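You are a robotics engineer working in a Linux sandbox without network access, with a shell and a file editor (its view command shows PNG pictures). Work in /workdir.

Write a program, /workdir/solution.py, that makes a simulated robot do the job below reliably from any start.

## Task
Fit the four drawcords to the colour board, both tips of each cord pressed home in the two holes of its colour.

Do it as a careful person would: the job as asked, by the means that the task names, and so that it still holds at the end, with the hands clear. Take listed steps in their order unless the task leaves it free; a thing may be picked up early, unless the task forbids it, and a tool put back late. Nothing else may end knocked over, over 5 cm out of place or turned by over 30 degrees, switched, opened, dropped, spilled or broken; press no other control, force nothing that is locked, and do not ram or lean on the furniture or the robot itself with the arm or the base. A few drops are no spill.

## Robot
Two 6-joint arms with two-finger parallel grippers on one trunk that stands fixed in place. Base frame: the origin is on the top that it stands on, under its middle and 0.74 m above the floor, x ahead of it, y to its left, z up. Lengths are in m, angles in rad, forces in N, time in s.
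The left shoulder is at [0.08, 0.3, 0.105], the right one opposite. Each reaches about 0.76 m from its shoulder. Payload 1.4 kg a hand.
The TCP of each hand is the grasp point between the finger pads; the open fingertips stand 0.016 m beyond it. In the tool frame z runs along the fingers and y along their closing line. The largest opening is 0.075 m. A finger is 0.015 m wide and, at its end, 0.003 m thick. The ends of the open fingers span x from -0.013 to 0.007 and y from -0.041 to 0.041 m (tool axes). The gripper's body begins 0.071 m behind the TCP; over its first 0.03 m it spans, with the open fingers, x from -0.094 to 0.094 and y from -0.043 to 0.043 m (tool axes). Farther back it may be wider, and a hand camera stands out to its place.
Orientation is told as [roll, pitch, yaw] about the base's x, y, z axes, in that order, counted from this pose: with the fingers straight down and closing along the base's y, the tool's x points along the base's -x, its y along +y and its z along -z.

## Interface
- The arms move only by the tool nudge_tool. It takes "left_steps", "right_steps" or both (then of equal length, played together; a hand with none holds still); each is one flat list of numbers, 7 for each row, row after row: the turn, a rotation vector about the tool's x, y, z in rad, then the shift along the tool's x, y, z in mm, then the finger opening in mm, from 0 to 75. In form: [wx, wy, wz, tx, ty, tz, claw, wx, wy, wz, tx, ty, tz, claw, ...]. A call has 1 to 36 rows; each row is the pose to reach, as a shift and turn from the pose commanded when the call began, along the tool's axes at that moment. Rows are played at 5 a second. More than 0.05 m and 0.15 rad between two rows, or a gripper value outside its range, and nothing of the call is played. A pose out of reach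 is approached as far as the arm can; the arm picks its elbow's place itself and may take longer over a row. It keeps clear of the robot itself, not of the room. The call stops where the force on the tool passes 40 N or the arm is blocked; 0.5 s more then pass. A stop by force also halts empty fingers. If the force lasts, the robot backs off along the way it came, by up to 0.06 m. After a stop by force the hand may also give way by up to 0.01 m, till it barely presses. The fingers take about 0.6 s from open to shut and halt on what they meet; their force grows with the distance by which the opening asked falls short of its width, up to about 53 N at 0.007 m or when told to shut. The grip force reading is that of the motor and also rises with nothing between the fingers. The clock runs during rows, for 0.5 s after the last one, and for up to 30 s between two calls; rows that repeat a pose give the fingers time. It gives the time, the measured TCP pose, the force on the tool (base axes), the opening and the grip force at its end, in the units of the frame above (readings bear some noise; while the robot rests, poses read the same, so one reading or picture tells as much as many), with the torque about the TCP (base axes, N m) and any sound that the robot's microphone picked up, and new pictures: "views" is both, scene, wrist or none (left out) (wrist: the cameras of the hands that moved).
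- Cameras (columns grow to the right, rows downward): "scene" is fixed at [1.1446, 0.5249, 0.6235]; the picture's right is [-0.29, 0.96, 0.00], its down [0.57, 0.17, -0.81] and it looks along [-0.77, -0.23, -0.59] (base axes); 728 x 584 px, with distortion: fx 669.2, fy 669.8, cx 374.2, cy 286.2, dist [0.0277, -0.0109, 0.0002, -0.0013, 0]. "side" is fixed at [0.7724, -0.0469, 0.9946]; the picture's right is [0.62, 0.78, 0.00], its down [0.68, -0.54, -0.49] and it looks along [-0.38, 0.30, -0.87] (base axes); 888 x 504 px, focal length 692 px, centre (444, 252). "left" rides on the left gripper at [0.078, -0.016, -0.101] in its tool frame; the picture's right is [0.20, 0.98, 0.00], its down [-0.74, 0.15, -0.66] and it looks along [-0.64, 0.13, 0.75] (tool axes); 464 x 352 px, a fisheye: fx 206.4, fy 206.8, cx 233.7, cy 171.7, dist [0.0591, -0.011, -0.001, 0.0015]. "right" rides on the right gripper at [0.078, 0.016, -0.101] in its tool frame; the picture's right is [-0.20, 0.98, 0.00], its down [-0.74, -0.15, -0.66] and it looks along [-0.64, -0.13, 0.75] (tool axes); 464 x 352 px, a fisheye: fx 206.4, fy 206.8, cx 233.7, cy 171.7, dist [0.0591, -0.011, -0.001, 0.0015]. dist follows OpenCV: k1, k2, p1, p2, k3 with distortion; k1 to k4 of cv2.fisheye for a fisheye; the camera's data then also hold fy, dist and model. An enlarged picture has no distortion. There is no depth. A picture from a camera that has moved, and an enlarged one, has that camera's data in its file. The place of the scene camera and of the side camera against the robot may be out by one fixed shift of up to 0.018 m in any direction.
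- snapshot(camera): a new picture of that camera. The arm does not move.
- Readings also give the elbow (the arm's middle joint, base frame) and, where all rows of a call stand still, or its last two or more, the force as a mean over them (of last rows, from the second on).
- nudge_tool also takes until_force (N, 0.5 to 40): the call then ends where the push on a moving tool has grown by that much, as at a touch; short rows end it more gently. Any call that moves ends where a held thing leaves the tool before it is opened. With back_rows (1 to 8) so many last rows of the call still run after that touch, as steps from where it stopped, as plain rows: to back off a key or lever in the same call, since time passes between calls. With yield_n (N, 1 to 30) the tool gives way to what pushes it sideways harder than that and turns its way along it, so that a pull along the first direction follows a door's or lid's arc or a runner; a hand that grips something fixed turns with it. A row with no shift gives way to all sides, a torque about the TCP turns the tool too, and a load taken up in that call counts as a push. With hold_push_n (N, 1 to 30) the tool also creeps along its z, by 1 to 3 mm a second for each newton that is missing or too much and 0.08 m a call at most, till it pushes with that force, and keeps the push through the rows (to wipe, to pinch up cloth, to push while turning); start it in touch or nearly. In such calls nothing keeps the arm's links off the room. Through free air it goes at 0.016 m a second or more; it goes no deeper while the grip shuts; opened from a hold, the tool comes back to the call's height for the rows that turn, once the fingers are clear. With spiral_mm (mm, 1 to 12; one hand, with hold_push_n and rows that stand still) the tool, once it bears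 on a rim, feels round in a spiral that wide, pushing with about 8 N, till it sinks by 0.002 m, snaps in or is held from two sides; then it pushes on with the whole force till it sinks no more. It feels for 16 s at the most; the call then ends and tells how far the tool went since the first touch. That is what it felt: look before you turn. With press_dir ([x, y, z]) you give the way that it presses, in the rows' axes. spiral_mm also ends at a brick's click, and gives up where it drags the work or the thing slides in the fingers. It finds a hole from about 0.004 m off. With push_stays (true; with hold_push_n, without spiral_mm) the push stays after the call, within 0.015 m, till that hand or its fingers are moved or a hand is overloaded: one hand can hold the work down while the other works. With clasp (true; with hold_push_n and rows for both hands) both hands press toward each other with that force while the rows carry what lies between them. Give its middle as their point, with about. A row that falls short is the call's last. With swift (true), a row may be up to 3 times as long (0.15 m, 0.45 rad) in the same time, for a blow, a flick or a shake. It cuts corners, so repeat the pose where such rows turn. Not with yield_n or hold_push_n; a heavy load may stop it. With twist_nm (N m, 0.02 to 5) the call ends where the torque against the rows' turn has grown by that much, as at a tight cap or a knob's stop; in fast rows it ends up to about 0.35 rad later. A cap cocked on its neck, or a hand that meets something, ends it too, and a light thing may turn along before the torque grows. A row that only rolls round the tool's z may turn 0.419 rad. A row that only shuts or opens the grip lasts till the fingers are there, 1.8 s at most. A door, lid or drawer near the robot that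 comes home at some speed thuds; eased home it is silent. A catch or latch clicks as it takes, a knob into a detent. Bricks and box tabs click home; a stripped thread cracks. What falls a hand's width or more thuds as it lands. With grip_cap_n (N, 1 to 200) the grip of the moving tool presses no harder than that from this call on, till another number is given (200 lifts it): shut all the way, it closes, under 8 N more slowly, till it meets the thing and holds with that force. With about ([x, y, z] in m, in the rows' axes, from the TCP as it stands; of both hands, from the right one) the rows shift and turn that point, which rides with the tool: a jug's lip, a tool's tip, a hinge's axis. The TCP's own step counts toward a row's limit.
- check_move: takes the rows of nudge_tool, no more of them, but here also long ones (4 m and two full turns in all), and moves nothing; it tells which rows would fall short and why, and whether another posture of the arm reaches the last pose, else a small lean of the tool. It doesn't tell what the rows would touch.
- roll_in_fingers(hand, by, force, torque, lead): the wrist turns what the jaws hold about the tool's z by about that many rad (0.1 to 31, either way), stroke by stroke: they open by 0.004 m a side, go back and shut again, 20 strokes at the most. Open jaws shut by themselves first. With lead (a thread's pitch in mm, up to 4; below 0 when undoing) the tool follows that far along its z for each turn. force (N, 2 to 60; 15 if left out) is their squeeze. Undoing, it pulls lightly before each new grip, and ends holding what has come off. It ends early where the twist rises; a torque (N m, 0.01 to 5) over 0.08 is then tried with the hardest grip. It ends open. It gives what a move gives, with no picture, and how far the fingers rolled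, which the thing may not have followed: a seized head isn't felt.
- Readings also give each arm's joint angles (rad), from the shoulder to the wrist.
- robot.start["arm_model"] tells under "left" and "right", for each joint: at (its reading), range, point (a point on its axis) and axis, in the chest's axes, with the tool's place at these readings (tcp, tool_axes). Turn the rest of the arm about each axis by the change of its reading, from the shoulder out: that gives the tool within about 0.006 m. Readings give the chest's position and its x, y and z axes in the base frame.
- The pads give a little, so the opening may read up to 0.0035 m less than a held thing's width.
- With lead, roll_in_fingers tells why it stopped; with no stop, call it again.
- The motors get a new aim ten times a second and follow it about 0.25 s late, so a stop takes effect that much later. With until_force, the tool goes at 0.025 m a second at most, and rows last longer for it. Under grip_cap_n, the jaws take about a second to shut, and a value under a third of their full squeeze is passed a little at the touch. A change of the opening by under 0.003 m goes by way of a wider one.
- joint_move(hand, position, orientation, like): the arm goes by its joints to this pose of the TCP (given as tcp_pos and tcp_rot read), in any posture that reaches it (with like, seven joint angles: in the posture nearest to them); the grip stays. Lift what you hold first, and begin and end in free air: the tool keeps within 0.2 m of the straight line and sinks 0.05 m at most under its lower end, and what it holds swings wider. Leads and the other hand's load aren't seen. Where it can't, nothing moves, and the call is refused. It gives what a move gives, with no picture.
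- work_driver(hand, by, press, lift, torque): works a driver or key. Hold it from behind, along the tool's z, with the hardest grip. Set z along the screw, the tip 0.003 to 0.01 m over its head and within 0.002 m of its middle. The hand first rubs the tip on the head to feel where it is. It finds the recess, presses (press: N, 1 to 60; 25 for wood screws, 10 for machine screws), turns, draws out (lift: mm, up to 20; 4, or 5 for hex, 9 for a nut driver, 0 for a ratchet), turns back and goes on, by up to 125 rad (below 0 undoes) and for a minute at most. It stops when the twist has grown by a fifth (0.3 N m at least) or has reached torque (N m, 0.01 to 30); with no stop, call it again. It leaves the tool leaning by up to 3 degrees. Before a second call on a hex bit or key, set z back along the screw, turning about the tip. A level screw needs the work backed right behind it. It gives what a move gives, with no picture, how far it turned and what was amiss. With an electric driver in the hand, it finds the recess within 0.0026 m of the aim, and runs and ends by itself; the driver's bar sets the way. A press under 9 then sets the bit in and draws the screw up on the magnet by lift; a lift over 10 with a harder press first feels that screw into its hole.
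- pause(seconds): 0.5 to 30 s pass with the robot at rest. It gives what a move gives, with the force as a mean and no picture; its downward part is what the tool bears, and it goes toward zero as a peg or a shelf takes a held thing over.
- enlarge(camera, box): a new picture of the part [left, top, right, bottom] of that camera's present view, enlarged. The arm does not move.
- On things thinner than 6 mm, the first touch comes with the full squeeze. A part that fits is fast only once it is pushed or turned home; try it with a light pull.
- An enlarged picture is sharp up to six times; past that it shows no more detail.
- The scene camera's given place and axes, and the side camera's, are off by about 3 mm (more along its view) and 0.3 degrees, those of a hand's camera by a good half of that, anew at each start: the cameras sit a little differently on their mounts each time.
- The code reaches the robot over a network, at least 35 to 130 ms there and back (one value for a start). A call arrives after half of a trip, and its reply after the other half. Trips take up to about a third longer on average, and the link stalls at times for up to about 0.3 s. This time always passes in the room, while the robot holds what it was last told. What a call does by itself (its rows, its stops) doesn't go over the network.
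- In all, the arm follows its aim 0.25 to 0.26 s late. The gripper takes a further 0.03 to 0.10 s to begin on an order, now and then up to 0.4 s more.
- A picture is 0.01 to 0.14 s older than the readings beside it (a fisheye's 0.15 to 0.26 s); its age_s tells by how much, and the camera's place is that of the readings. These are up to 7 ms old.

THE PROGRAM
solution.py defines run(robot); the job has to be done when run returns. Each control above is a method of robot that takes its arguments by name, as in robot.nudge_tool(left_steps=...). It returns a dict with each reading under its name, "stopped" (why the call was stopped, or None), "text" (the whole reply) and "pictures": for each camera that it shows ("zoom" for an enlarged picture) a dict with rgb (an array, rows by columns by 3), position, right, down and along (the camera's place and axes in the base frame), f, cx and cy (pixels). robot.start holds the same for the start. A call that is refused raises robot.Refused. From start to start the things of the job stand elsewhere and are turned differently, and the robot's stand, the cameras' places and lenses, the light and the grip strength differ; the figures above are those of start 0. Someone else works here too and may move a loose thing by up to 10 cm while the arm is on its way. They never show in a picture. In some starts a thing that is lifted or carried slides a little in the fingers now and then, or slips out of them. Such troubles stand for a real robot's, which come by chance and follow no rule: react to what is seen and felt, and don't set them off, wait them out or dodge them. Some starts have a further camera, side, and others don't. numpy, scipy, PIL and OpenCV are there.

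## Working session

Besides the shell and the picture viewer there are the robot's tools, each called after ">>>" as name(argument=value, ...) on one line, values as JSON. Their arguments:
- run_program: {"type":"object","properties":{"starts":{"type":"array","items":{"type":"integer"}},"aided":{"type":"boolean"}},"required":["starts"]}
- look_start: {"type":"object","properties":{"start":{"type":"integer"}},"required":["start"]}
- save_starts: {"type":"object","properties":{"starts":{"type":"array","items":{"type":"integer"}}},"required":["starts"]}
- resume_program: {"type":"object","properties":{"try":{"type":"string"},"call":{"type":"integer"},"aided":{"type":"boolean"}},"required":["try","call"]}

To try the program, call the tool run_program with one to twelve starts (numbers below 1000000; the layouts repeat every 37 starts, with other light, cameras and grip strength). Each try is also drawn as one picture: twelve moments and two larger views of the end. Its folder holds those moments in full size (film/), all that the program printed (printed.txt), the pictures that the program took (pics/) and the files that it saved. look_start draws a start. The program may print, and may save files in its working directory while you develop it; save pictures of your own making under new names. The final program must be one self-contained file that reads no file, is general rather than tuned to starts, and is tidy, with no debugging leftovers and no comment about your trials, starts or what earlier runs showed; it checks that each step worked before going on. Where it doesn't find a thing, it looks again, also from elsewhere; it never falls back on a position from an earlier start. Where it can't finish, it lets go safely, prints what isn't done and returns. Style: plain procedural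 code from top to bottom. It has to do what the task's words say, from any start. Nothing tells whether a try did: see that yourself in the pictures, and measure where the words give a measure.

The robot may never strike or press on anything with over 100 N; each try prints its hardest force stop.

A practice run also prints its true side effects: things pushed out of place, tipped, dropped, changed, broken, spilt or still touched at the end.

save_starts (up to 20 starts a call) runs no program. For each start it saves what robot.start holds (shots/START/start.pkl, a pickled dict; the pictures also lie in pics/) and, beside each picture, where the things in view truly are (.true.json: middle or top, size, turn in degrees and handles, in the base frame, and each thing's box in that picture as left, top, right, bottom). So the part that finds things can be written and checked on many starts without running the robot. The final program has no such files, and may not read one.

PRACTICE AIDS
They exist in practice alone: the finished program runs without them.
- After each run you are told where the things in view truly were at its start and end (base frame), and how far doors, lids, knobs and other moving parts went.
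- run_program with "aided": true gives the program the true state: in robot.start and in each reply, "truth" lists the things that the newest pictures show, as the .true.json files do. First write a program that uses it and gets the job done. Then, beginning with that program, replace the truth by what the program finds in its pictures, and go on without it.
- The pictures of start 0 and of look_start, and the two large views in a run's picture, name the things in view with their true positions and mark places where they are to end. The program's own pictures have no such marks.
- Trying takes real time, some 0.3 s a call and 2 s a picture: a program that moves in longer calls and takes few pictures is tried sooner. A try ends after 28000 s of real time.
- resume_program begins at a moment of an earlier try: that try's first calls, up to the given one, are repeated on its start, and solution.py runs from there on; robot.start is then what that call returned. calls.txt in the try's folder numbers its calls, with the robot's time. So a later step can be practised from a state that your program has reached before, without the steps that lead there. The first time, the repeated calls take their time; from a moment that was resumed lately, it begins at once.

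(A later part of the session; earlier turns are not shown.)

```bash
cd /workdir; for s in 0 5 33; do echo "--- $s"; grep -B4 -A3 -E "stopped|leaves|out of reach" runs/020_start$s/trace.txt | cut -c1-230 | head -36; done; grep -h -A8 "shift to" runs/020_start26/trace.txt | cut -c1-200 | head -12
```

```text
--- 0
[694 976s] examine 4 b[239, -127, 7] az-111 tilt84 p[0.86] b0.02 e[1, -2, 1]/90 | b[279, -139, 7] az-111 tilt83 p[0.86] b0.02 e[0, -2, 1]/90 
[694 976s] shift to [192.3, 115.0, 14.7] 58 cost 0.71
[694 976s] take 0.002 slant -140 cost 0.36 [ 0.65 -0.4  -0.64] [294.9, 0.1, 14.7]
[699 988s] down [1.5, 2.9, 3.3] F [-7.6, -2.7, 1.2] open 0.0317
   ! 700 989.5 stopped in row 3 (left hand): the held thing left the tool; the commanded pose is now the measured one ['stopped in row 3 (left hand): the held thing left the tool; the commanded pose is now the measured one']
[700 990s] shut [4.0, 0.1, 7.4] F [0.1, -0.6, 0.1] open 0.0001
[715 1015s] chart [556, 628, 208, 0] [0, 0, 0, 0]
[715 1015s] rough 2 b[279, -138, 6] az-109 tilt87 p[0.79] b0.03 e[-1, -1, 0]/90 | b[239, -126, 7] az-111 tilt84 p[0.79] b0.05 e[-1, -2, 1]/90 
--
[720 1024s] shift to [168.4, 94.9, 14.7] 53 cost 0.73
[720 1024s] take 0.002 slant -140 cost 0.37 [ 0.75 -0.16 -0.64] [293.1, -0.1, 14.7]
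[725 1039s] down [1.4, -0.1, 2.5] F [-3.7, -2.0, 1.3] open 0.0319
[726 1041s] shut [2.5, -0.7, 4.5] F [-1.6, -1.2, 0.7] open 0.0012
   ! 729 1051.7 stopped in row 6 (left hand): the held thing left the tool; the commanded pose is now the measured one ['stopped in row 6 (left hand): the held thing left the tool; the commanded pose is now the measured one']
[741 1062s] chart [487, 619, 608, 0] [0, 0, 0, 0]
[741 1062s] rough 2 b[165, -52, 7] az-112 tilt79 p[0.75] b0.06 e[0, -2, 1]/91 | b[130, -41, 7] az-105 tilt82 p[0.71] b0.05 e[0, -1, 1]/90 
[742 1062s] examine 5 b[131, -42, 7] az-109 tilt78 p[0.78] b0.04 e[1, -2, 1]/90 | b[168, -53, 10] az-131 tilt59 p[0.73] b0.07 e[3, -2, 4]/91 
--- 5
[267 368s] shift to [180.2, 139.2, 14.7] 45 cost 1.51
[267 368s] take 0.002 slant -140 cost 0.37 [ 0.72 -0.27 -0.64] [299.4, -65.8, 14.7]
[272 382s] down [0.8, -1.7, 0.5] F [-6.1, -1.9, 0.8] open 0.0315
[273 384s] shut [2.5, -2.0, 0.7] F [-6.5, -2.6, 0.8] open 0.0001
   ! 274 386.1 stopped in row 7 (left hand): the force on the tool passed its limit at 40 N (the readings are from after the stop); the commanded pose is now the measured one ['stopped in row 7 (left hand): the force on the tool p
   ! 275 391.7 None ['heard: pop']
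[290 410s] chart [587, 272, 466, 0] [0, 0, 0, 0]
[290 410s] rough 1 b[203, -2, 6] az-78 tilt92 p[0.51] b0.13 e[-2, -1, 0]/90 
--- 33
[31 39s] take 0.006 slant 38 cost 0.1 [ 0.38 -0.67 -0.64] [-179.2, -139.4, 14.7]
[35 45s] again 1 o[-172, -153, 7] az-59 tilt92 p[0.7  0.68] b0.04 e[-2, -2, 1]/90 
[37 48s] down [0.7, -0.4, 3.9] F [-1.4, 1.5, 11.1] open 0.0248
[38 50s] shut [-0.4, -1.1, 4.2] F [-1.7, 2.7, 11.7] open 0.0106
   ! 39 52.1 stopped in row 9 (left hand): the held thing left the tool; the commanded pose is now the measured one ['stopped in row 9 (left hand): the held thing left the tool; the commanded pose is now the measured one']
[52 72s] chart [384, 179, 400, 312] [0, 0, 0, 0]
[52 72s] rough 2 o[-209, -173, 7] az-66 tilt93 p[0.67] b0.03 e[-2, -1, 1]/90 | o[-171, -155, 6] az-67 tilt91 p[0.67] b0.03 e[-3, 0, 0]/90 
[53 72s] examine 5 o[-169, -156, 6] az-66 tilt89 p[0.72] b0.07 e[-1, -1, 0]/90 | o[-208, -174, 6] az-64 tilt89 p[0.71] b0.07 e[-1, -1, 0]/90 
[499 667s] shift to [-6.2, 213.1, 15.9] 70 cost 0.77
[499 667s] take 0.002 slant -130 cost 0.35 [ 0.43 -0.48 -0.77] [228.8, -37.3, 15.9]
[504 684s] down [-0.3, 4.1, 2.0] F [-6.0, -1.5, 2.8] open 0.0317
[505 685s] shut [-0.2, 4.1, 1.2] F [-5.0, -1.3, 2.3] open 0.0006
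[524 708s] chart [960, 533, 932, 0] [0, 0, 0, 0]
[524 708s] rough 3 b[104, 130, 7] az8 tilt93 p[0.8] b0.04 e[-1, -2, 1]/90 | b[103, 131, 6] az15 tilt88 p[0.72] b0.07 e[-2, -1, 0]/90 
[526 708s] examine 3 b[104, 130, 6] az14 tilt90 p[0.84 0.83] b0.04 e[-1, -1, 0]/90 | b[107, 165, 6] az6 tilt91 p[0.5  0.83] b0.03 e[-1, -2, 0]/90 
[526 708s] take 0.006 slant 40 cost 0.26 [ 0.76  0.05 -0.64] [89.2, 128.0, 14.7]
[531 716s] again 1 b[105, 131, 6] az12 tilt90 p[ 0.85 -0.    0.63] b0.09 e[-1, -1, 0]/90 
```

```bash
cd /workdir; ls; wc -l src/*.py dev/*.py; cat dev/build.sh; cat src/p1_head.py src/p2_arm.py src/p3_cam.py
```

```text
dev
pics
runs
shots
solution.py
src
src_old
start0
viz
    90 src/p1_head.py
    94 src/p2_arm.py
    75 src/p3_cam.py
   158 src/p4_board.py
   193 src/p5_move.py
   148 src/p6_tips.py
    47 src/p7_start.py
   689 src/p8_task.py
    15 dev/a1.py
    31 dev/a2.py
    18 dev/a3.py
    58 dev/base.py
    14 dev/e1.py
    23 dev/e10.py
    23 dev/e11.py
    31 dev/e2.py
    11 dev/e3.py
     6 dev/e4.py
    12 dev/e5.py
    29 dev/e6.py
     6 dev/e7.py
    11 dev/e8.py
    23 dev/e9.py
    41 dev/ld.py
    90 dev/log.py
    19 dev/montage.py
   103 dev/mot0.py
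    24 dev/plan.py
    28 dev/reach.py
    29 dev/rod.py
     2 dev/sub.py
    15 dev/t1.py
    21 dev/t10.py
     5 dev/t11.py
    14 dev/t12.py
    15 dev/t13.py
    14 dev/t2.py
    12 dev/t3.py
     9 dev/t4.py
    13 dev/t5.py
    29 dev/t6.py
     9 dev/t7.py
    16 dev/t8.py
    24 dev/t9.py
    20 dev/tools.py
    33 dev/trace_cords.py
    74 dev/vis0.py
  2464 total
#!/bin/bash
# build.sh side|noside|mix shots [extra file]
cd /workdir
case $1 in side) W="True";; noside) W="False";; *) W="int(robot.start['pictures']['scene']['rgb'].sum())%2==0";; esac
{ cat src/p[1-8]*.py; echo "SHOOT=$2"; echo "def WITH_SIDE(robot): return $W"; cat dev/log.py; [ -n "$3" ] && cat $3; } > solution.py
python3 -m pyflakes solution.py 2>/dev/null | grep -v redefinition | head
"""Fit four drawcords to the colour board with the left arm.

Places are given in the board's frame: origin on the table under the board's middle, x along the
row of colours, z up. Lengths are in m, angles in rad unless a name says otherwise.
"""
from types import SimpleNamespace

import cv2
import numpy as np
from scipy.ndimage import map_coordinates, maximum_filter
from scipy.optimize import least_squares
from scipy.spatial import cKDTree
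from scipy.spatial.transform import Rotation

UP = np.array([0., 0., 1.])
DEG = np.pi / 180

# The board: holes 2k and 2k + 1 belong to colour k.
COLOURS = ['green', 'red', 'blue', 'orange']
BOARD_HALF = np.array([.104, .079])
BOARD_TOP = .022
HOLES = np.array([[x, y, BOARD_TOP] for x in (-.075, -.025, .025, .075) for y in (-.045, .045)])
RING = .013

# A cord's tip, measured from its middle along its axis toward the pin.
PIN_END = .016
SHOULDER = .007
PROFILE = np.array([[SHOULDER, .0061], [-.008, .0063], [-.013, .0053], [-.016, .0036]])
BODY_MIDDLE = -.004
TIP_RADIUS, CORD_RADIUS = .006, .002
CORD_LENGTH = .265

# The chart of the table, and the height taken for anything else that stands on it.
MAP_HALF, MAP_STEP, TALL = .6, .003, .13

# The arm: how far each joint trails its command (rad), and its stiffness (N m/rad).
JOINTS = [0, 1, 3, 4, 5, 6]
LAG = np.array([.0045, .012, .010, .012, .009, .010])
STIFFNESS = np.array([80., 80., 80., 20., 10., 10.])
# Left unused at each end of a joint's range, to stay over the table and out of the stretched postures.
RANGE_INSET = np.array([[1.85, -1.85], [.95, -.02], [.56, -.5], [.02, -.02], [.25, -.25], [.02, -.02]])

# A finger's outline in tool x and z, with its thickness there.
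FINGER = np.array([[10, -55, 24], [9, -25, 13], [8, -8, 6], [7, 5, 4], [7, 16, 3], [-5, 16, 3], [-13, 8, 4], [-26, -4, 7],
                   [-40, -17, 10], [-60, -32, 14], [-75, -41, 16], [-88, -48, 18]]) / 1000
PAD = np.array([.001, 0, .010])
OPEN, WIDE = .024, .032
# How far the hand gives when the pin is pressed lightly on the board.
GIVE = .0015

S = SimpleNamespace()


# ---------------------------------------------------------------- geometry

def unit(v):
    return v / np.maximum(np.linalg.norm(v, axis=-1, keepdims=True), 1e-12)


def apply(R, v):
    return (R @ np.asarray(v)[..., None])[..., 0]


def rotation(vector):
    return Rotation.from_rotvec(vector).as_matrix()


def rotvec(R):
    return Rotation.from_matrix(R).as_rotvec()


def turn(axis, angle):
    K = np.cross(np.eye(3), axis)
    angle = np.asarray(angle)[..., None, None]
    return np.eye(3) + np.sin(angle) * K + (1 - np.cos(angle)) * (K @ K)


def heading(azimuth):
    return np.stack([np.cos(azimuth), np.sin(azimuth), np.zeros_like(azimuth)], -1)


def leaning(azimuth, lean):
    """Tool axes with the fingers leaning toward an azimuth: camera below if lean > 0, else on top."""
    return turn(UP, azimuth + np.pi * (np.asarray(lean) < 0)) @ turn([0, 1, 0], -np.asarray(lean)) @ np.diag([-1., 1, -1])


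def combinations(*values):
    return [g.ravel() for g in np.meshgrid(*values, indexing='ij')]


# ---------------------------------------------------------------- the arm's model

def chain(q):
    """TCP, tool axes, joint axes and joint places in the base frame."""
    R, shift, axes, points = np.eye(3), np.zeros(3), [], []
    for i in range(6):
        axes.append(R @ S.axis[i])
        points.append(R @ S.point[i] + shift)
        Q = turn(S.axis[i], q[..., i] - S.at[i])
        shift = shift + apply(R, S.point[i] - Q @ S.point[i])
        R = R @ Q
    return R @ S.tcp + shift, R @ S.tool, axes, points


def jacobian(q, place):
    _, _, axes, points = chain(q)
    return np.vstack([np.cross(axes, place - np.array(points)).T, np.array(axes).T])


def load_arm(start):
    """Take the arm's model, restated at the posture where its axes lie along the base's."""
    model = start['arm_model']['left']
    chest = np.array(start['chest position'])
    S.at = np.array(model['at'])[JOINTS]
    S.range = np.array(model['range'])[JOINTS] + RANGE_INSET
    S.axis, S.point = unit(np.array(model['axis'])[JOINTS]), np.array(model['point'])[JOINTS] + chest
    S.tcp = np.array(model['tcp']) + chest
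    S.tool = Rotation.from_matrix(np.array(model['tool_axes']).T).as_matrix()
    square = np.array([0, S.at[1], S.at[2], S.at[3] + np.arcsin(S.axis[4, 2]), np.pi / 2, 0])
    S.tcp, S.tool, S.axis, S.point = map(np.array, chain(square))
    S.at = square
    S.q = np.array(start['left_joint angles'])[JOINTS]
    S.command, S.slack, S.reply = S.q.copy(), 0., start
    picture = start['pictures']['left']
    tool = Rotation.from_euler('xyz', start['left_tcp_rot']).as_matrix() @ np.diag([-1., 1, -1])
    S.mount = (picture['position'] - np.array(start['left_tcp_pos'])) @ tool, tool.T @ camera_axes(picture)


def errors(x=None):
    """The calibration, by name."""
    x = S.calibration if x is None else x
    return SimpleNamespace(offset=x[:6], origin=S.board[:3] + x[6:9], axes=rotation(x[9:12]) @ turn(UP, S.board[3]),
                           camera_shift=x[12:15], camera_turn=x[15:18], backlash=x[18] * np.eye(6)[0])


def tool_pose(q, slack=0., x=None):
    """The true TCP and tool axes at these motor angles."""
    e = errors(x)
    p, R, _, _ = chain(q + e.offset + np.asarray(slack)[..., None] * e.backlash)
    return (p - e.origin) @ e.axes, e.axes.T @ R


def camera_pose(q, slack=0., x=None):
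    e = errors(x)
    p, R = tool_pose(q, slack, x)
    return p + R @ (S.mount[0] + e.camera_shift), R @ rotation(e.camera_turn) @ S.mount[1]


def hand():
    return tool_pose(S.q, S.slack)


def motor_angles(p, R):
    """Motor angles for true tool poses; a place out of reach leaves the elbow past its range."""
    e = errors()
    M = e.axes @ R @ S.tool.T
    wrist = np.array([S.point[5, 0], S.point[0, 1], S.point[4, 2]])
    W = p @ e.axes.T + e.origin + M @ (wrist - S.tcp) - S.point[0]
    swing = np.arctan2(W[..., 1], W[..., 0])
    M = turn(UP, -swing) @ M
    pitch = np.arctan2(M[..., 0, 2], M[..., 2, 2])
    yaw = -np.arcsin(np.clip(M[..., 1, 2], -1, 1))
    roll = np.arctan2(M[..., 1, 0], M[..., 1, 1])
    foot, upper, fore, last = np.diff([*S.point[:4], wrist], axis=0) @ [1, 0, 1j]
    goal = np.hypot(W[..., 0], W[..., 1]) + 1j * W[..., 2] - foot - last * np.exp(-1j * pitch)
    cosine = (abs(goal) ** 2 - abs(upper) ** 2 - abs(fore) ** 2) / (2 * abs(upper * fore))
    elbow = np.angle(fore / upper) + np.arccos(np.clip(cosine, -1, 1))
    shoulder = np.angle((upper + fore * np.exp(-1j * elbow)) / goal)
    q = np.stack([-swing, shoulder, elbow - np.maximum(cosine - 1, 0), pitch - shoulder - elbow, yaw, roll], -1)
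    return q + S.at - e.offset


def spare(q):
    """The least angle that any joint has left before the end of its useful range."""
    return np.minimum(q - S.range[:, 0], S.range[:, 1] - q).min(-1)


def outward(place):
    """The azimuth in which a place lies from the arm's foot."""
    e = errors()
    d = place - (S.point[0] - e.origin) @ e.axes
    return np.arctan2(d[..., 1], d[..., 0])


# ---------------------------------------------------------------- cameras

def camera_axes(picture):
    return Rotation.from_matrix(np.stack([picture['right'], picture['down'], picture['along']], 1)).as_matrix()


def project(view, P):
    """Pixels (column, row) of places."""
    X = (P - view['position']) @ view['axes']
    if view.get('model') == 'fisheye':
        r = np.maximum(np.hypot(X[..., 0], X[..., 1]), 1e-9)
        t = np.arctan2(r, X[..., 2])
        scale = t * np.polyval([*view['dist'][::-1], 1], t * t) / r
        x, y = X[..., 0] * scale, X[..., 1] * scale
    else:
        depth = np.maximum(X[..., 2], 1e-3)
        x, y = np.clip(X[..., 0] / depth, -1.5, 1.5), np.clip(X[..., 1] / depth, -1.5, 1.5)
        if 'dist' in view:
            k1, k2, p1, p2, k3 = view['dist']
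            r2 = x * x + y * y
            g = np.polyval([k3, k2, k1, 1], r2)
            x, y = x * g + 2 * p1 * x * y + p2 * (r2 + 2 * x * x), y * g + p1 * (r2 + 2 * y * y) + 2 * p2 * x * y
    return np.stack([view['cx'] + view['f'] * x, view['cy'] + view.get('fy', view['f']) * y], -1)


def rays(view, pixels):
    xy = (pixels - [view['cx'], view['cy']]) / [view['f'], view.get('fy', view['f'])]
    if view.get('model') == 'fisheye':
        t = bent = np.linalg.norm(xy, axis=1)
        for _ in range(12):
            t = bent / np.polyval([*view['dist'][::-1], 1], t * t)
        return np.c_[unit(xy) * np.sin(t)[:, None], np.cos(t)] @ view['axes'].T
    if 'dist' in view:
        xy = cv2.undistortPoints(xy[:, None], np.eye(3), np.array(view['dist'], float))[:, 0]
    return unit(np.c_[xy, np.ones(len(xy))]) @ view['axes'].T


def sample(image, pixels, order=1):
    return map_coordinates(image, [pixels[..., 1], pixels[..., 0]], order=order)


def make_view(picture, position, axes, balance=None):
    """A picture with its camera's true pose, and each pixel labelled 1 to 4 by colour or marked as pale."""
    rgb = picture['rgb'].astype(np.float32)
    if balance is None:
        high, low = rgb.max(2), rgb.min(2)
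        plain = (high < 250) & (high - low <= .35 * high)
        white = np.median(rgb[plain & (high >= np.percentile(high[plain], 65))], 0)
        balance = (np.array([1.04, 1, .93]) / white).astype(np.float32)
    h, s, v = cv2.split(cv2.cvtColor(rgb * balance, cv2.COLOR_RGB2HSV))
    label = np.zeros(h.shape, np.uint8)
    label[(h > 85) & (h < 170) & (s > .25) & (v > .1)] = 1
    label[((h > 335) | (h < 10)) & (s > .4) & (v > .15)] = 2
    label[(h > 195) & (h < 255) & (s > .3) & (v > .12)] = 3
    label[(h >= 10) & (h < 42) & (s > np.interp(h, [22, 29], [.43, .6])) & (v > .25)] = 4
    label[(label == 4) & maximum_filter(label == 2, 5)] = 0
    pale = (s < np.where((h > 25) & (h < 80), .33, .2)) & (v > .5)
    return dict(picture, position=position, axes=axes, balance=balance, label=label, pale=pale)


def enlarged(view, place, radius):
    """An enlarged view of what lies within a radius of a place, or None if it is out of the picture."""
    rows, columns = view['label'].shape
    u = project(view, place)
    half = np.clip(view['f'] * radius / np.linalg.norm(place - view['position']), columns / 12, rows / 2 - 1)
    if not (0 < u[0] < columns and 0 < u[1] < rows):
        return None
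    u = np.clip(u, half, [columns - half, rows - half])
    box = [int(u[0] - half), int(u[1] - half), int(u[0] + half), int(u[1] + half)]
    zoom = S.robot.enlarge(camera=view['camera'], box=box)['pictures']['zoom']
    axes = view['axes'] @ camera_axes(view).T @ camera_axes(zoom)
    doubt = view.get('doubt', 0) + .005 * max(np.linalg.norm(place) - .1, 0) * (2 if view['camera'] == 'left' else .6)
    return make_view(dict(zoom, camera=view['camera'], doubt=doubt), view['position'], axes, view['balance'])
```

```bash
cd /workdir; cat src/p5_move.py
```

```text
# ---------------------------------------------------------------- the table and what stands on it

def table_grid():
    X, Y = np.meshgrid(*[np.arange(-MAP_HALF, MAP_HALF, MAP_STEP)] * 2, indexing='ij')
    return np.stack([X, Y, X * 0], -1)


def cell(chart, places):
    i = np.clip(np.rint((places[..., :2] + MAP_HALF) / MAP_STEP).astype(int), 0, len(chart) - 1)
    return chart[i[..., 0], i[..., 1]]


def distance_to(mask):
    return cv2.distanceTransform((~mask).astype(np.uint8), cv2.DIST_L2, 5) * MAP_STEP


def surface(places):
    return BOARD_TOP * (abs(places[..., :2]) < BOARD_HALF).all(-1)


def chart_table(views):
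    """Chart the heights to keep above: whatever is not seen to be bare table counts as tall."""
    places = table_grid()
    board = (abs(places[..., :2]) < BOARD_HALF + .003).all(-1)
    around = (abs(places[..., :2]) < BOARD_HALF + .1).all(-1) & ~board
    bare = brown = 0
    for view in views:
        u = project(view, places)
        rgb = np.stack([sample(cv2.blur(view['rgb'][..., i], (2, 2)), u, 0) for i in range(3)], -1) + 1.
        known = around & sample(view['pale'], u, 0)
        if known.sum() > 500:
            ratio = np.log(rgb / np.median(rgb[known], 0))
            bare = bare + ((abs(ratio.mean(2)) < .3) & (np.ptp(ratio, axis=2) < .12))
            brown = brown + ((ratio.mean(2) > -.9) & (ratio[..., 0] - ratio[..., 2] > .25) & (sample(view['label'], u, 0) == 0))
    free = (bare >= 2) & (bare > brown) | board
    solid = distance_to(distance_to(free) > .022) <= .022
    solid = distance_to(distance_to(solid) > .04) > .04
    S.open_table = distance_to(solid) - distance_to(~solid)
    S.heights = np.where(S.open_table < .012, TALL, BOARD_TOP * board)


def hand_points(opening):
    """Points on the fingers, the gripper's body, the wrist and the camera, in tool axes."""
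    fingers = [[x, side * (opening / 2 + share * thick), z] for x, z, thick in FINGER for side in (-1, 1) for share in (0, 1)]
    body = np.stack(combinations([-.094, -.06, -.025, .008], [-.04, 0, .04], [-.071, -.101]), 1)
    wrist = np.stack(combinations([-.08, -.01], [-.03, .03], [-.135, -.17, -.2]), 1)
    cube = np.stack(combinations([-.0125, .0125], [-.0125, .0125], [-.019, .004]), 1) @ S.mount[1].T + S.mount[0]
    bracket = np.linspace([.01, 0, -.14], cube.mean(0), 5)
    return np.concatenate([fingers, body, wrist, cube, bracket])


def arch(a, b):
    """Points along a cord that stands between two places."""
    t = np.linspace(0, np.pi, 21)[:, None]
    return (a + b) / 2 + (a - b) / 2 * np.cos(t) + UP * .44 * CORD_LENGTH * np.sin(t)


def standing_cords(but=None):
    """Points along the cords that stand on the board."""
    points = [np.full((1, 3), 9.)]
    for colour in range(4):
        ends = [HOLES[k] + UP * .02 for k in (2 * colour, 2 * colour + 1) if k in S.seated]
        if ends and colour != but:
            points.append(arch(ends[0], ends[1] if len(ends) == 2 else ends[0] * [1, .3, 1]))
    return np.concatenate(points)


def clearances(p, R, opening, but=None, hanging=0.):
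    """For tool poses: the gap to everything rigid (the fingertips may touch), and how deep the hand is among cords."""
    local = hand_points(opening)
    points = p[:, None] + local @ R.transpose(0, 2, 1)
    gaps = points[..., 2] - cell(S.heights, points)
    rigid = np.where(local[:, 2] > .007, gaps + .02 * (gaps > -.002), gaps).min(1)
    for k in S.seated:
        offset = points - HOLES[k]
        offset[..., 2] = np.maximum(offset[..., 2] - .022, 0)
        rigid = np.minimum(rigid, np.linalg.norm(offset, axis=2).min(1) - .007)
    if hanging:
        points = np.concatenate([points, p[:, None] - UP * np.linspace(0, hanging, 6)[:, None]], 1)
    nearest = cKDTree(standing_cords(but)).query(points, distance_upper_bound=.03)[0].min(1)
    return rigid, np.maximum(.03 - nearest, 0)


# ---------------------------------------------------------------- moving

def note(reply):
    S.reply, S.q = reply, np.array(reply['left_joint angles'])[JOINTS]
    S.slack = np.tanh((S.command[0] - S.q[0]) / .003)
    heard = ' '.join(line for line in reply['text'].split('\n') if line.startswith('heard'))
    S.snapped = S.snapped or 'snap' in heard or 'click' in heard
    S.popped = S.popped or 'pop' in heard


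def play(waypoints, pace=1., rest=2):
    """Command the motors through these angles and rest there. Tells whether the arm went all the way."""
    path, last = [], S.command
    for q in waypoints:
        p, R, _, _ = chain(np.linspace(last, q, 9))
        rows = max(8 * np.linalg.norm(np.diff(p, axis=0), axis=1).max() / .04,
                   8 * np.linalg.norm(rotvec(R[1:] @ R[:-1].transpose(0, 2, 1)), axis=1).max() / .135,
                   abs(q - last).max() / .15)
        path += list(np.linspace(last, q, int(rows / pace) + 2)[1:])
        last = q
    path += [last] * rest
    for i in range(0, len(path), 36):
        part = np.array(path[i:i + 36])
        p0, R0, _, _ = chain(S.command)
        p, R, _, _ = chain(part)
        rows = np.c_[rotvec(R0.T @ R), (p - p0) @ R0 * 1000, np.full(len(part), S.opening * 1000)]
        S.command = part[-1]
        note(S.robot.nudge_tool(left_steps=rows.ravel().tolist()))
        if S.reply['stopped'] or 'out of reach' in S.reply['text']:
            S.command, S.adrift = S.q, True
            return False
    return True


def go(waypoints, pace=1., rest=2):
    """Bring the motors through these angles, leading each by as much as it trails in that direction."""
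    commands, last, command = [], S.q, S.command
    for q in waypoints:
        S.step = q - last
        command = np.where(abs(S.step) > .0012, q + np.where(S.step > 0, S.lag[0], S.lag[1]), command + S.step)
        commands.append(command)
        last = q
    arrived = play(commands, pace, rest)
    if S.adrift and hand()[0][2] > .05:
        resync()
    return arrived


def straight(p, R, pace=.5, rest=2):
    p0, R0 = hand()
    t = np.linspace(0, 1, int(np.linalg.norm(p - p0) / .02) + 2)[1:, None]
    return go(within_range(motor_angles(p0 + (p - p0) * t, rotation(rotvec(R @ R0.T) * t) @ R0)), pace, rest)


def creep(p, R):
    """Move slowly through free air, and learn from it how far the joints trail here. Gives what is left of the way."""
    sure = not S.adrift
    if straight(p, R, .4) and sure:
        moved = np.array([S.step > .004, S.step < -.004])
        surprise = ((np.clip(S.command - S.q, -2.5 * LAG, 2.5 * LAG) - S.lag) * moved).sum(0)
        S.lag += surprise * np.where(moved, .7, .35)
    return p - hand()[0]


def within_range(q):
    return np.clip(q, *S.range.T)


def resync():
    """After a stop the commanded pose is unknown; a move by joints to where the arm stands sets it anew."""
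    p, R, _, _ = chain(S.q)
    try:
        reply = S.robot.joint_move(hand='left', position=p.tolist(), like=S.reply['left_joint angles'],
                                   orientation=Rotation.from_matrix(R @ np.diag([-1., 1, -1])).as_euler('xyz').tolist())
    except S.robot.Refused:
        return
    S.command, S.adrift = S.q, bool(reply['stopped'])
    note(reply)


def travel(goal, hanging=0., but=None, pace=1.):
    """Go to these motor angles by the lowest way that clears everything, with a cord hanging below if any."""
    (a, b), R = tool_pose(np.array([S.q, goal]))
    routes = [np.linspace(a, b, 4)[1:3]]
    routes += [np.array([[a[0] - back, y, a[2]], [b[0] - back, y, b[2]]]) for y in (a[1], b[1], -.16, .16) for back in (0, .05)]
    options = []
    for level in (0, .1, .14, .18, .22, .26, .3):
        ends = within_range(motor_angles(np.maximum([a, b], [-9, -9, level]), R))
        direct = np.linspace(*ends, 4)[1:3]
        detours = [within_range(motor_angles(np.maximum(corners, [-9, -9, level]), tool_pose(direct)[1])) for corners in routes]
        for bends in [direct] + (detours if level else []):
            vias = [S.q, ends[0], *bends, ends[1], goal]
            path = np.concatenate([np.linspace(*leg, n)[1:] for *leg, n in zip(vias, vias[1:], (5, 9, 9, 9, 5))])[:-1]
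            places, axes = tool_pose(path)
            rigid, among = clearances(places, axes, S.opening, but, hanging)
            steps = np.linalg.norm(np.diff(places[:, :2], axis=0), axis=1)
            dragging = np.maximum(hanging - places[1:, 2], 0) * steps
            cost = 10 * np.maximum(.025 - rigid, 0).sum() + among.sum() + 30 * dragging.sum() + .1 * level + .1 * steps.sum()
            options.append((cost + .02 * (bends is not direct), vias))
    vias = min(options, key=lambda option: option[0])[1]
    kept = [q for last, q in zip(vias, vias[1:-1]) if min(abs(q - last).max(), abs(q - goal).max()) > .02]
    return go(kept + [goal], pace, 3)


def set_fingers(opening):
    S.opening = opening
    play([], rest=4)
    return S.reply['left_opening']
```

```bash
cd /workdir; sed -n 1,360p src/p8_task.py
```

```text
# ---------------------------------------------------------------- looking for a cord

def free_holes(colour):
    return [k for k in (2 * colour, 2 * colour + 1) if k not in S.seated]


def standing_place(hole):
    """Where a cord's second tip is to stand until it is fitted to this hole."""
    return HOLES[hole] * [1, .5, 1]


def places_round(place, reach, heights, step=.003):
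    span = np.arange(-reach, reach + step / 2, step)
    return np.stack(combinations(place[0] + span, place[1] + span, np.arange(*heights, step)), 1)


def close_views(place, radius):
    """Enlarged views of a place from the fixed cameras and, if it is near, from the hand's."""
    views = list(S.fixed.values())
    if np.linalg.norm(camera_pose(S.q)[0] - place) < .33:
        views.append(hand_view())
    return [zoom for zoom in (enlarged(view, place, radius) for view in views) if zoom]


def viewpoint(place, azimuth, slope):
    """Motor angles from which the hand's camera sees a place, as nearly as may be toward an azimuth at a slope from plumb."""
    turns, lean, distance, ahead, aside = combinations(np.arange(-105, 106, 15) * DEG, np.r_[-60:-15:10, 0:35:15] * DEG,
                                                       [.2, .26], [-.5, -.2], [-.3, .1, .5])
    R = leaning(outward(place) + turns, lean)
    sight = apply(R, unit(np.c_[ahead, aside, np.ones(len(R))]))
    p = place - sight * distance[:, None] - R @ S.mount[0]
    q = motor_angles(p, R)
    rigid, among = clearances(p, R, S.opening)
    astray = np.linalg.norm(sight - heading(azimuth) * np.sin(slope) + UP * np.cos(slope), axis=1)
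    cost = 10 * (spare(q) < .04) + 10 * (rigid < .03) + 60 * among + 2 * distance + 2 * astray + .3 * abs(aside - .1)
    return within_range(q[np.argmin(cost + .12 * abs(q - S.q).sum(1))])


def stand_back(aside=0.):
    """Draw the arm up and back, out of the cameras' way."""
    out = outward(np.zeros(3))
    travel(within_range(motor_angles(turn(UP, out) @ [-.13, aside, .23], leaning(out + 3 * aside, 25 * DEG))))


def chart_cords(views):
    """Add to S.lying the places where these views show the cords that have no tip in the board."""
    places = table_grid()[S.open_table > -.01]
    places[:, 2] = surface(places) + CORD_RADIUS
    offsets = abs(places[:, None, :2] - HOLES[:, :2])
    printed = (np.linalg.norm(offsets, axis=2) < RING + .004) | (offsets < [.005, .045]).all(2) & (abs(places[:, 1:2]) < .045)
    for colour in range(4):
        for view in views if len(free_holes(colour)) == 2 else []:
            near = np.linalg.norm(places - view['position'], axis=1) < (.4 if view['camera'] == 'left' else 9)
            near = places[near & ~printed[:, 2 * colour:2 * colour + 2].any(1)]
            S.lying[colour] = np.r_[S.lying[colour], near[sample(colour_mask(view, colour), project(view, near), 0) > 0]]


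def overview(aside=0.):
    stand_back(aside)
    views = fixed_views() + [hand_view()]
    tiles = [enlarged(view, np.array([*xy, 0]), .16) for view in views[:-1] for xy in ((-.22, -.05), (0, -.06), (.22, -.05), (.07, .16))]
    S.lying = [np.zeros((0, 3))] * 4
    chart_cords([tile for tile in tiles if tile] + views[-1:])
    D_chart()  #D
    return views


def other_cords(colour):
    return np.concatenate([np.full((1, 3), 9.)] + [points for k, points in enumerate(S.lying) if k != colour])


def lies_on_board(colour):
    points = S.lying[colour]
    return len(np.unique(points[(abs(points[:, :2]) < BOARD_HALF - .006).all(1)], axis=0)) > 15


def examine(colour, place, azimuths, slope):
    """The loose tips of a colour round a place, looked at toward one azimuth after another until their poses are sure.

    An azimuth of None leaves the arm where it is.
    """
    whole = len(free_holes(colour)) == 2
    places = places_round(place, .069, (.006, .065))
    places = places[abs(places[:, 2] - surface(places) - .02) < .018]
    views, tips = [], []
    for azimuth in azimuths:
        if azimuth is not None:
            travel(viewpoint(place, azimuth, slope))
        views = [view for view in views if view['camera'] == 'left'] + close_views(place, .08)
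        tips = find_tips(views, colour, places, lying_flat if whole else resting)
        D_tips('examine', views, tips)  #D
        sure = [tip for tip in tips if seen_in_depth(tip) or (whole and tip.centre[2] < .009 and abs(tip.axis[2]) < .2)]
        if sure or (whole and azimuth is not None and not tips):
            return sure
    return tips


def locate(colour, views):
    """The loose tips of a cord: by these views, then with the arm out of the way on either side, then from all round."""
    table = table_grid()[S.open_table > -.03]
    table[:, 2] = surface(table) + TIP_RADIUS
    axes = turn(UP, outward(np.zeros(3)))
    spots = [axes @ [*xy, 0] for xy in ((0, 0), (-.1, -.2), (.15, -.1), (.22, .1), (0, .2), (-.15, -.05))]
    for attempt in range(3 + len(spots)):
        if attempt > 2:
            travel(viewpoint(spots[attempt - 3], outward(spots[attempt - 3]), 20 * DEG))
            views = [hand_view()]
            chart_cords(views)
        elif attempt:
            views = overview(.13 * (-1) ** attempt)
        found = []
        for view in views:
            if view['camera'] != 'left':
                found += find_tips([view], colour, table, lying_flat)
            elif not found:
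                found += find_tips([view], colour, table[np.linalg.norm(table - view['position'], axis=1) < .35], lying_flat)
        found.sort(key=lambda tip: tip.cost)
        D_tips('rough', [], found)  #D
        tips = []
        for _ in range(2):
            if found and len(tips) < 2:
                place = np.mean([tip.centre for tip in found if np.linalg.norm(tip.centre - found[0].centre) < .07], 0)
                found = [tip for tip in found if np.linalg.norm(tip.centre - place) > .06]
                azimuths = [None] if tips else [None, *(outward(place) + np.array([0, 70, -70]) * DEG)]
                tips += examine(colour, place, azimuths, 35 * DEG)
        if tips:
            return tips[:2]
    return []


# ---------------------------------------------------------------- gripping

def stands(thing):
    return thing.axis[2] < -.5


def slant_of(axis):
    """The angle from the fingers to an axis in tool axes; positive where it runs off away from the camera."""
    return np.arctan2(-axis[..., 0], axis[..., 2])


def grip_place(thing, R):
    """The TCP that puts the pads on the back of a tip's straight part, or on a cord, the fingertips just off the ground."""
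    along = np.interp(abs(slant_of(thing.axis @ R)), np.array([34, 39, 55, 70]) * DEG, [-.006, -.0085, -.0085, -.003])
    p = thing.centre + (thing.radius == TIP_RADIUS) * along[..., None] * thing.axis - R @ PAD
    corners = [(p + R @ [x, side * thing.radius, .0155])[..., 2] for x in (-.005, .0055) for side in (-1, 1)]
    return p + UP * np.clip(surface(thing.centre) + .0005 - np.min(corners, 0), 0, .012)[..., None]


def grips(thing, slants):
    """Reachable, clear tool poses that take a tip or a piece of cord between the pads, each with a cost."""
    standing, limp = stands(thing), thing.radius == CORD_RADIUS
    most_skew, opening = (22, WIDE) if standing else (62, WIDE) if limp else (11, OPEN)
    turns, lean, tilt = combinations(np.arange(0, 360, 10) * DEG, np.arange(-50, 51, 5) * DEG, np.arange(-30, 31, 10) * DEG)
    R = turn(UP, np.arctan2(thing.axis[1], thing.axis[0]) + turns) @ turn([1, 0, 0], tilt) @ turn([0, 1, 0], -lean) @ np.diag([-1., 1, -1])
    slant, skew = slant_of(thing.axis @ R), np.arcsin(np.minimum(abs(R[:, :, 1] @ thing.axis), 1))
    p = grip_place(thing, R)
    back = unit(UP * (not standing) - R[:, :, 2] * (standing or limp))
    room = np.minimum(spare(motor_angles(p, R)), spare(motor_angles(p + .035 * back, R)))
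    cost = (3 if standing else .5 if limp else 6) * skew ** 2 + (.5 if standing else 3) * tilt ** 2 + np.maximum(.2 - room, 0)
    keep = (slant > slants[0]) & (slant < slants[1]) & (skew < most_skew * DEG) & (room > .01)
    p, R, back, slant, cost = p[keep], R[keep], back[keep], slant[keep], cost[keep]
    if not keep.any():
        return []
    for distance in (0, .018, .035):
        rigid, among = clearances(p + distance * back, R, opening, thing.colour if standing else None)
        cost += np.where(rigid > .0015, 30 * np.maximum(.005 - rigid, 0) + 5 * among, np.inf)
    own = S.lying[thing.colour]
    aside = np.linalg.norm(np.cross(own - thing.centre, thing.axis), axis=1) > 2 * thing.radius + .008
    for clutter, across in ((own[aside | limp], [-1, 1]), (other_cords(thing.colour), np.linspace(-1, 1, 7))):
        jaws = np.stack(combinations([-.002, .006], np.multiply(across, opening / 2 + .002), [.014]), 1)
        gap = cKDTree(clutter).query(p[:, None] + jaws @ R.transpose(0, 2, 1))[0].min(1)
        cost += 100 * np.maximum(.005 - gap, 0)
    for place, axes in S.failed:
        cost += .3 * (np.linalg.norm(p - place, axis=1) < .015) * (np.linalg.norm(rotvec(R @ axes.T), axis=1) < .25)
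    return [SimpleNamespace(thing=thing, p=p[i], R=R[i], back=back[i], opening=opening, slant=slant[i], cost=cost[i])
            for i in np.nonzero(np.isfinite(cost))[0]]


def rest_of_cord(tip):
    """How far to the left of a lying tip the rest of its cord lies, on average."""
    own = S.lying[tip.colour] - tip.centre
    own = own[np.linalg.norm(own, axis=1) < .17]
    return own.mean(0) @ unit(np.cross(UP, tip.axis)) if len(own) else 0.


def first_grip(tips):
    """The best grip from which one of a loose cord's tips can go straight into a hole, or None.

    A bent cord is best held by the tip on the outside of the bend, so that its loop stands between the holes.
    """
    options, offsets = [], [abs(rest_of_cord(tip)) for tip in tips]
    for tip, offset in zip(tips, offsets):
        for grip in grips(tip, (17 * DEG, 44 * DEG)):
            grip.cost += 4 * (grip.slant - 32 * DEG) ** 2 + 10 * min(max(offsets) - offset, .05)
            options.append(grip)
    return min((grip for grip in options if grip.cost < 1.5), key=lambda grip: grip.cost, default=None)


def upright_grip(tip, hole):
    """The best grip on a tip on the board that needs little turning to press it into a hole, or None."""
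    axis = np.array([-np.sin(32 * DEG), 0, np.cos(32 * DEG)])
    pose = seating_pose(SimpleNamespace(centre=PAD + .006 * axis, axis=axis), hole)
    options = [grip for grip in grips(tip, (10 * DEG, 46 * DEG)) if pose and grip.R[:, 1] @ pose.R[:, 1] > np.cos(55 * DEG)]
    for grip in options:
        grip.cost += 3 * (grip.slant - 30 * DEG) ** 2 + .3 * np.linalg.norm(rotvec(grip.R @ pose.R.T))
    return min((grip for grip in options if grip.cost < 1.5), key=lambda grip: grip.cost, default=None)


def look_again(thing):
    """The thing as it is seen with the hand over it, placed for the hand's error there; None if it has gone."""
    if stands(thing):
        hand_view()
        return SimpleNamespace(**dict(vars(thing), centre=thing.centre - S.error))
    if thing.radius == CORD_RADIUS:
        view = hand_view()
        near = places_round(thing.centre, .012, (thing.centre[2], thing.centre[2] + .0005), .001)
        near = near[sample(view['label'], project(view, near), 0) == thing.colour + 1]
        return SimpleNamespace(**dict(vars(thing), centre=near.mean(0) - S.error)) if len(near) > 25 else None
    stay = near_to(thing.centre, thing.axis)
    views = close_views(thing.centre, .03)
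    tip = views and fit_tip(views, thing.colour, thing.centre, thing.axis, lambda c, a: stay(c, a) + resting(c, a))
    D_tips('again', views, [tip] if views else [])  #D
    if not views or not convincing(tip) or np.linalg.norm(tip.centre - thing.centre) > .012 or tip.axis @ thing.axis < .96:
        return None
    tip.centre = tip.centre + tip.shifts[-1] * (views[-1]['camera'] == 'left') - S.error
    return tip


def take(grip):
    """Go to a grip, look once more, and close the fingers. Gives what is held, in tool axes, or None."""
    D_say('take', grip.thing.radius, 'slant', round(grip.slant / DEG), 'cost', round(grip.cost, 2), np.round(grip.R[:, 2], 2), mm(grip.p))  #D
    R, S.opening = grip.R, grip.opening
    arrived = travel(motor_angles(grip.p + .035 * grip.back, R), but=grip.thing.colour if stands(grip.thing) else None)
    thing = arrived and look_again(grip.thing)
    if not thing:
        return None
    p = grip_place(thing, R)
    low = thing.centre[2] - surface(thing.centre) < .011
    if np.linalg.norm(creep(p + .02 * grip.back, R)) > .0025:
        creep(p + .015 * grip.back, R)
    straight(p - UP * .004 * low, R, .25)
    D_state('down', p)  #D
    width = set_fingers(0)
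    D_state('shut', p)  #D
    if abs(width - (.011 if thing.radius == TIP_RADIUS else .001)) > .0024:
        D_shot('missed', p, .08)  #D
        let_go(grip.back)
        return None
    tcp, R = hand()
    if low:
        tcp[2] = p[2]
    return SimpleNamespace(colour=thing.colour, centre=(thing.centre - tcp) @ R * [1, 0, 1],
                           axis=unit(thing.axis @ R * [1, 0, 1]), width=width, side=1)


def still_held(held):
    return abs(S.reply['left_opening'] - held.width) < .002


def ease():
    play([S.q + S.lag.mean(0)], .5)


def let_go(back=None):
    """Ease off, open the fingers a little and draw them away, backward unless told otherwise."""
    ease()
    set_fingers(OPEN)
    p, R = hand()
    straight(p + .07 * (-R[:, 2] if back is None else back), R, rest=0)


def lift(height):
    p, R = hand()
    straight(p * [1, 1, 0] + UP * height, R, .7, 0)


# ---------------------------------------------------------------- laying a cord where its tips can be gripped

def cord_pieces(tip):
    """Short pieces of the cord that lies by this tip, flat on the table."""
    points = S.lying[tip.colour]
    distance = np.linalg.norm(points - tip.centre, axis=1)
    points = points[(distance > .05) & (distance < .2) & (abs(points[:, :2]) > BOARD_HALF + .02).any(1)]
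    pieces = []
    for point in points:
        near = points[np.linalg.norm(points - point, axis=1) < .012]
        if len(near) < 7 or any(np.linalg.norm(piece.centre - point) < .012 for piece in pieces):
            continue
        spread, axes = np.linalg.eigh(np.cov(near.T))
        if spread[2] > 4 * spread[1] and np.linalg.norm(near.mean(0) - point) < .003:
            pieces.append(SimpleNamespace(colour=tip.colour, centre=near.mean(0), axis=axes[:, 2], radius=CORD_RADIUS))
    return pieces


def lay_out(grip, tips):
    """A turn and a shift that bring a gripped cord onto free table with a tip easy to grip, and their cost; or None."""
    tip = grip.thing if grip.thing.radius == TIP_RADIUS else tips[0]
    span = np.arange(-.27, .28, .015)
    x, y, azimuth = combinations(span, span[span > 0], np.arange(-90, 91, 15) * DEG)
    goal = np.c_[x, y, x * 0 + TIP_RADIUS]
    cost = azimuth ** 2 * .3 + np.hypot(x, y)
    azimuth = azimuth + outward(goal)
    R = turn(UP, azimuth - np.arctan2(tip.axis[1], tip.axis[0]))
    shift = goal - R @ (tip.centre * [1, 1, 0] + UP * (TIP_RADIUS + surface(grip.thing.centre)))
    later = spare(motor_angles(goal + UP * .004, leaning(azimuth, 50 * DEG + 0 * azimuth)))
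    cost += 3 * np.maximum(.25 - later, 0) + (later < .05)
    room = [spare(motor_angles(R @ grip.p + shift + UP * height, R @ grip.R)) for height in (0, .1)]
    cost += np.maximum(.2 - np.min(room, 0), 0)
    patch = np.stack(combinations(np.arange(-.15, .041, .019), np.arange(-.025, .026, .0125), [0]), 1)
    patch = goal[:, None] + patch @ turn(UP, azimuth).transpose(0, 2, 1)
    others = np.array([other.centre for other in tips]) @ R.transpose(0, 2, 1) + shift[:, None]
    patch = np.concatenate([patch, others, (R @ grip.p + shift)[:, None]], 1)
    keep = (np.min(room, 0) > .02) & (cell(S.open_table, patch).min(1) > .03)
    off_board = (abs(patch[..., :2]) - BOARD_HALF).max(2).min(1)
    keep &= off_board > .025
    if not keep.any():
        return None
    cost = (cost + 10 * np.maximum(.05 - off_board, 0))[keep]
    cost += 30 * np.maximum(.035 - cKDTree(other_cords(tip.colour)).query(patch[keep])[0].min(1), 0)
    i = cost.argmin()
    return SimpleNamespace(grip=grip, R=R[keep][i], shift=shift[keep][i], cost=cost[i] + grip.cost)


def lay_down(plan, held, tips):
    """Carry a gripped cord, let its hanging tips land and draw the rest out flat from there."""
    grip = plan.grip
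    p, R = plan.R @ grip.p + plan.shift, plan.R @ grip.R
    hanging = [tip.centre - grip.p for tip in tips if tip is not grip.thing]
    away = plan.R @ (np.mean(hanging or [np.zeros(3)], 0) + .04 * tips[0].axis) * [1, 1, 0]
    reach = .2 if grip.thing.radius == TIP_RADIUS else .13
    lift(.22)
    travel(within_range(motor_angles(p + away + UP * .22, R)), .22, pace=.7)
    if still_held(held):
        t = np.linspace(0, np.pi / 2, 9)[:, None]
        go(within_range(motor_angles(p + away * (1 - np.sin(t)) + UP * (.003 + reach * (1 - t / t[-1])), R)), .5)
    let_go(UP)
    D_shot('laid', p, .16)  #D
    return p, R


def put_down(held):
    """Lay a cord that hangs from a held tip on free table, or let go if there is none."""
    R, axis = leaning(0., 45 * DEG), np.array([1., 0, 0])
    tips = [SimpleNamespace(colour=held.colour, radius=TIP_RADIUS, centre=axis + UP * TIP_RADIUS + R[:, 1] * held.side * apart, axis=axis)
            for apart in (0, .045)]
    plan = still_held(held) and lay_out(SimpleNamespace(thing=tips[0], p=grip_place(tips[0], R) + UP * .003, R=R, cost=0), tips)
    if plan:
        S.failed.append(lay_down(plan, held, tips))
    else:
        let_go()


def shift_cord(tips):
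    """Move a whole cord, by a tip or else by the cord near its middle. Tells whether a way to do so was found."""
    options = []
    for thing in tips + cord_pieces(tips[0]):
        nearest = min(np.linalg.norm(thing.centre - tip.centre) for tip in tips)
        for slants in ((30 * DEG, 150 * DEG), (-150 * DEG, -30 * DEG)):
            found = grips(thing, slants)
```

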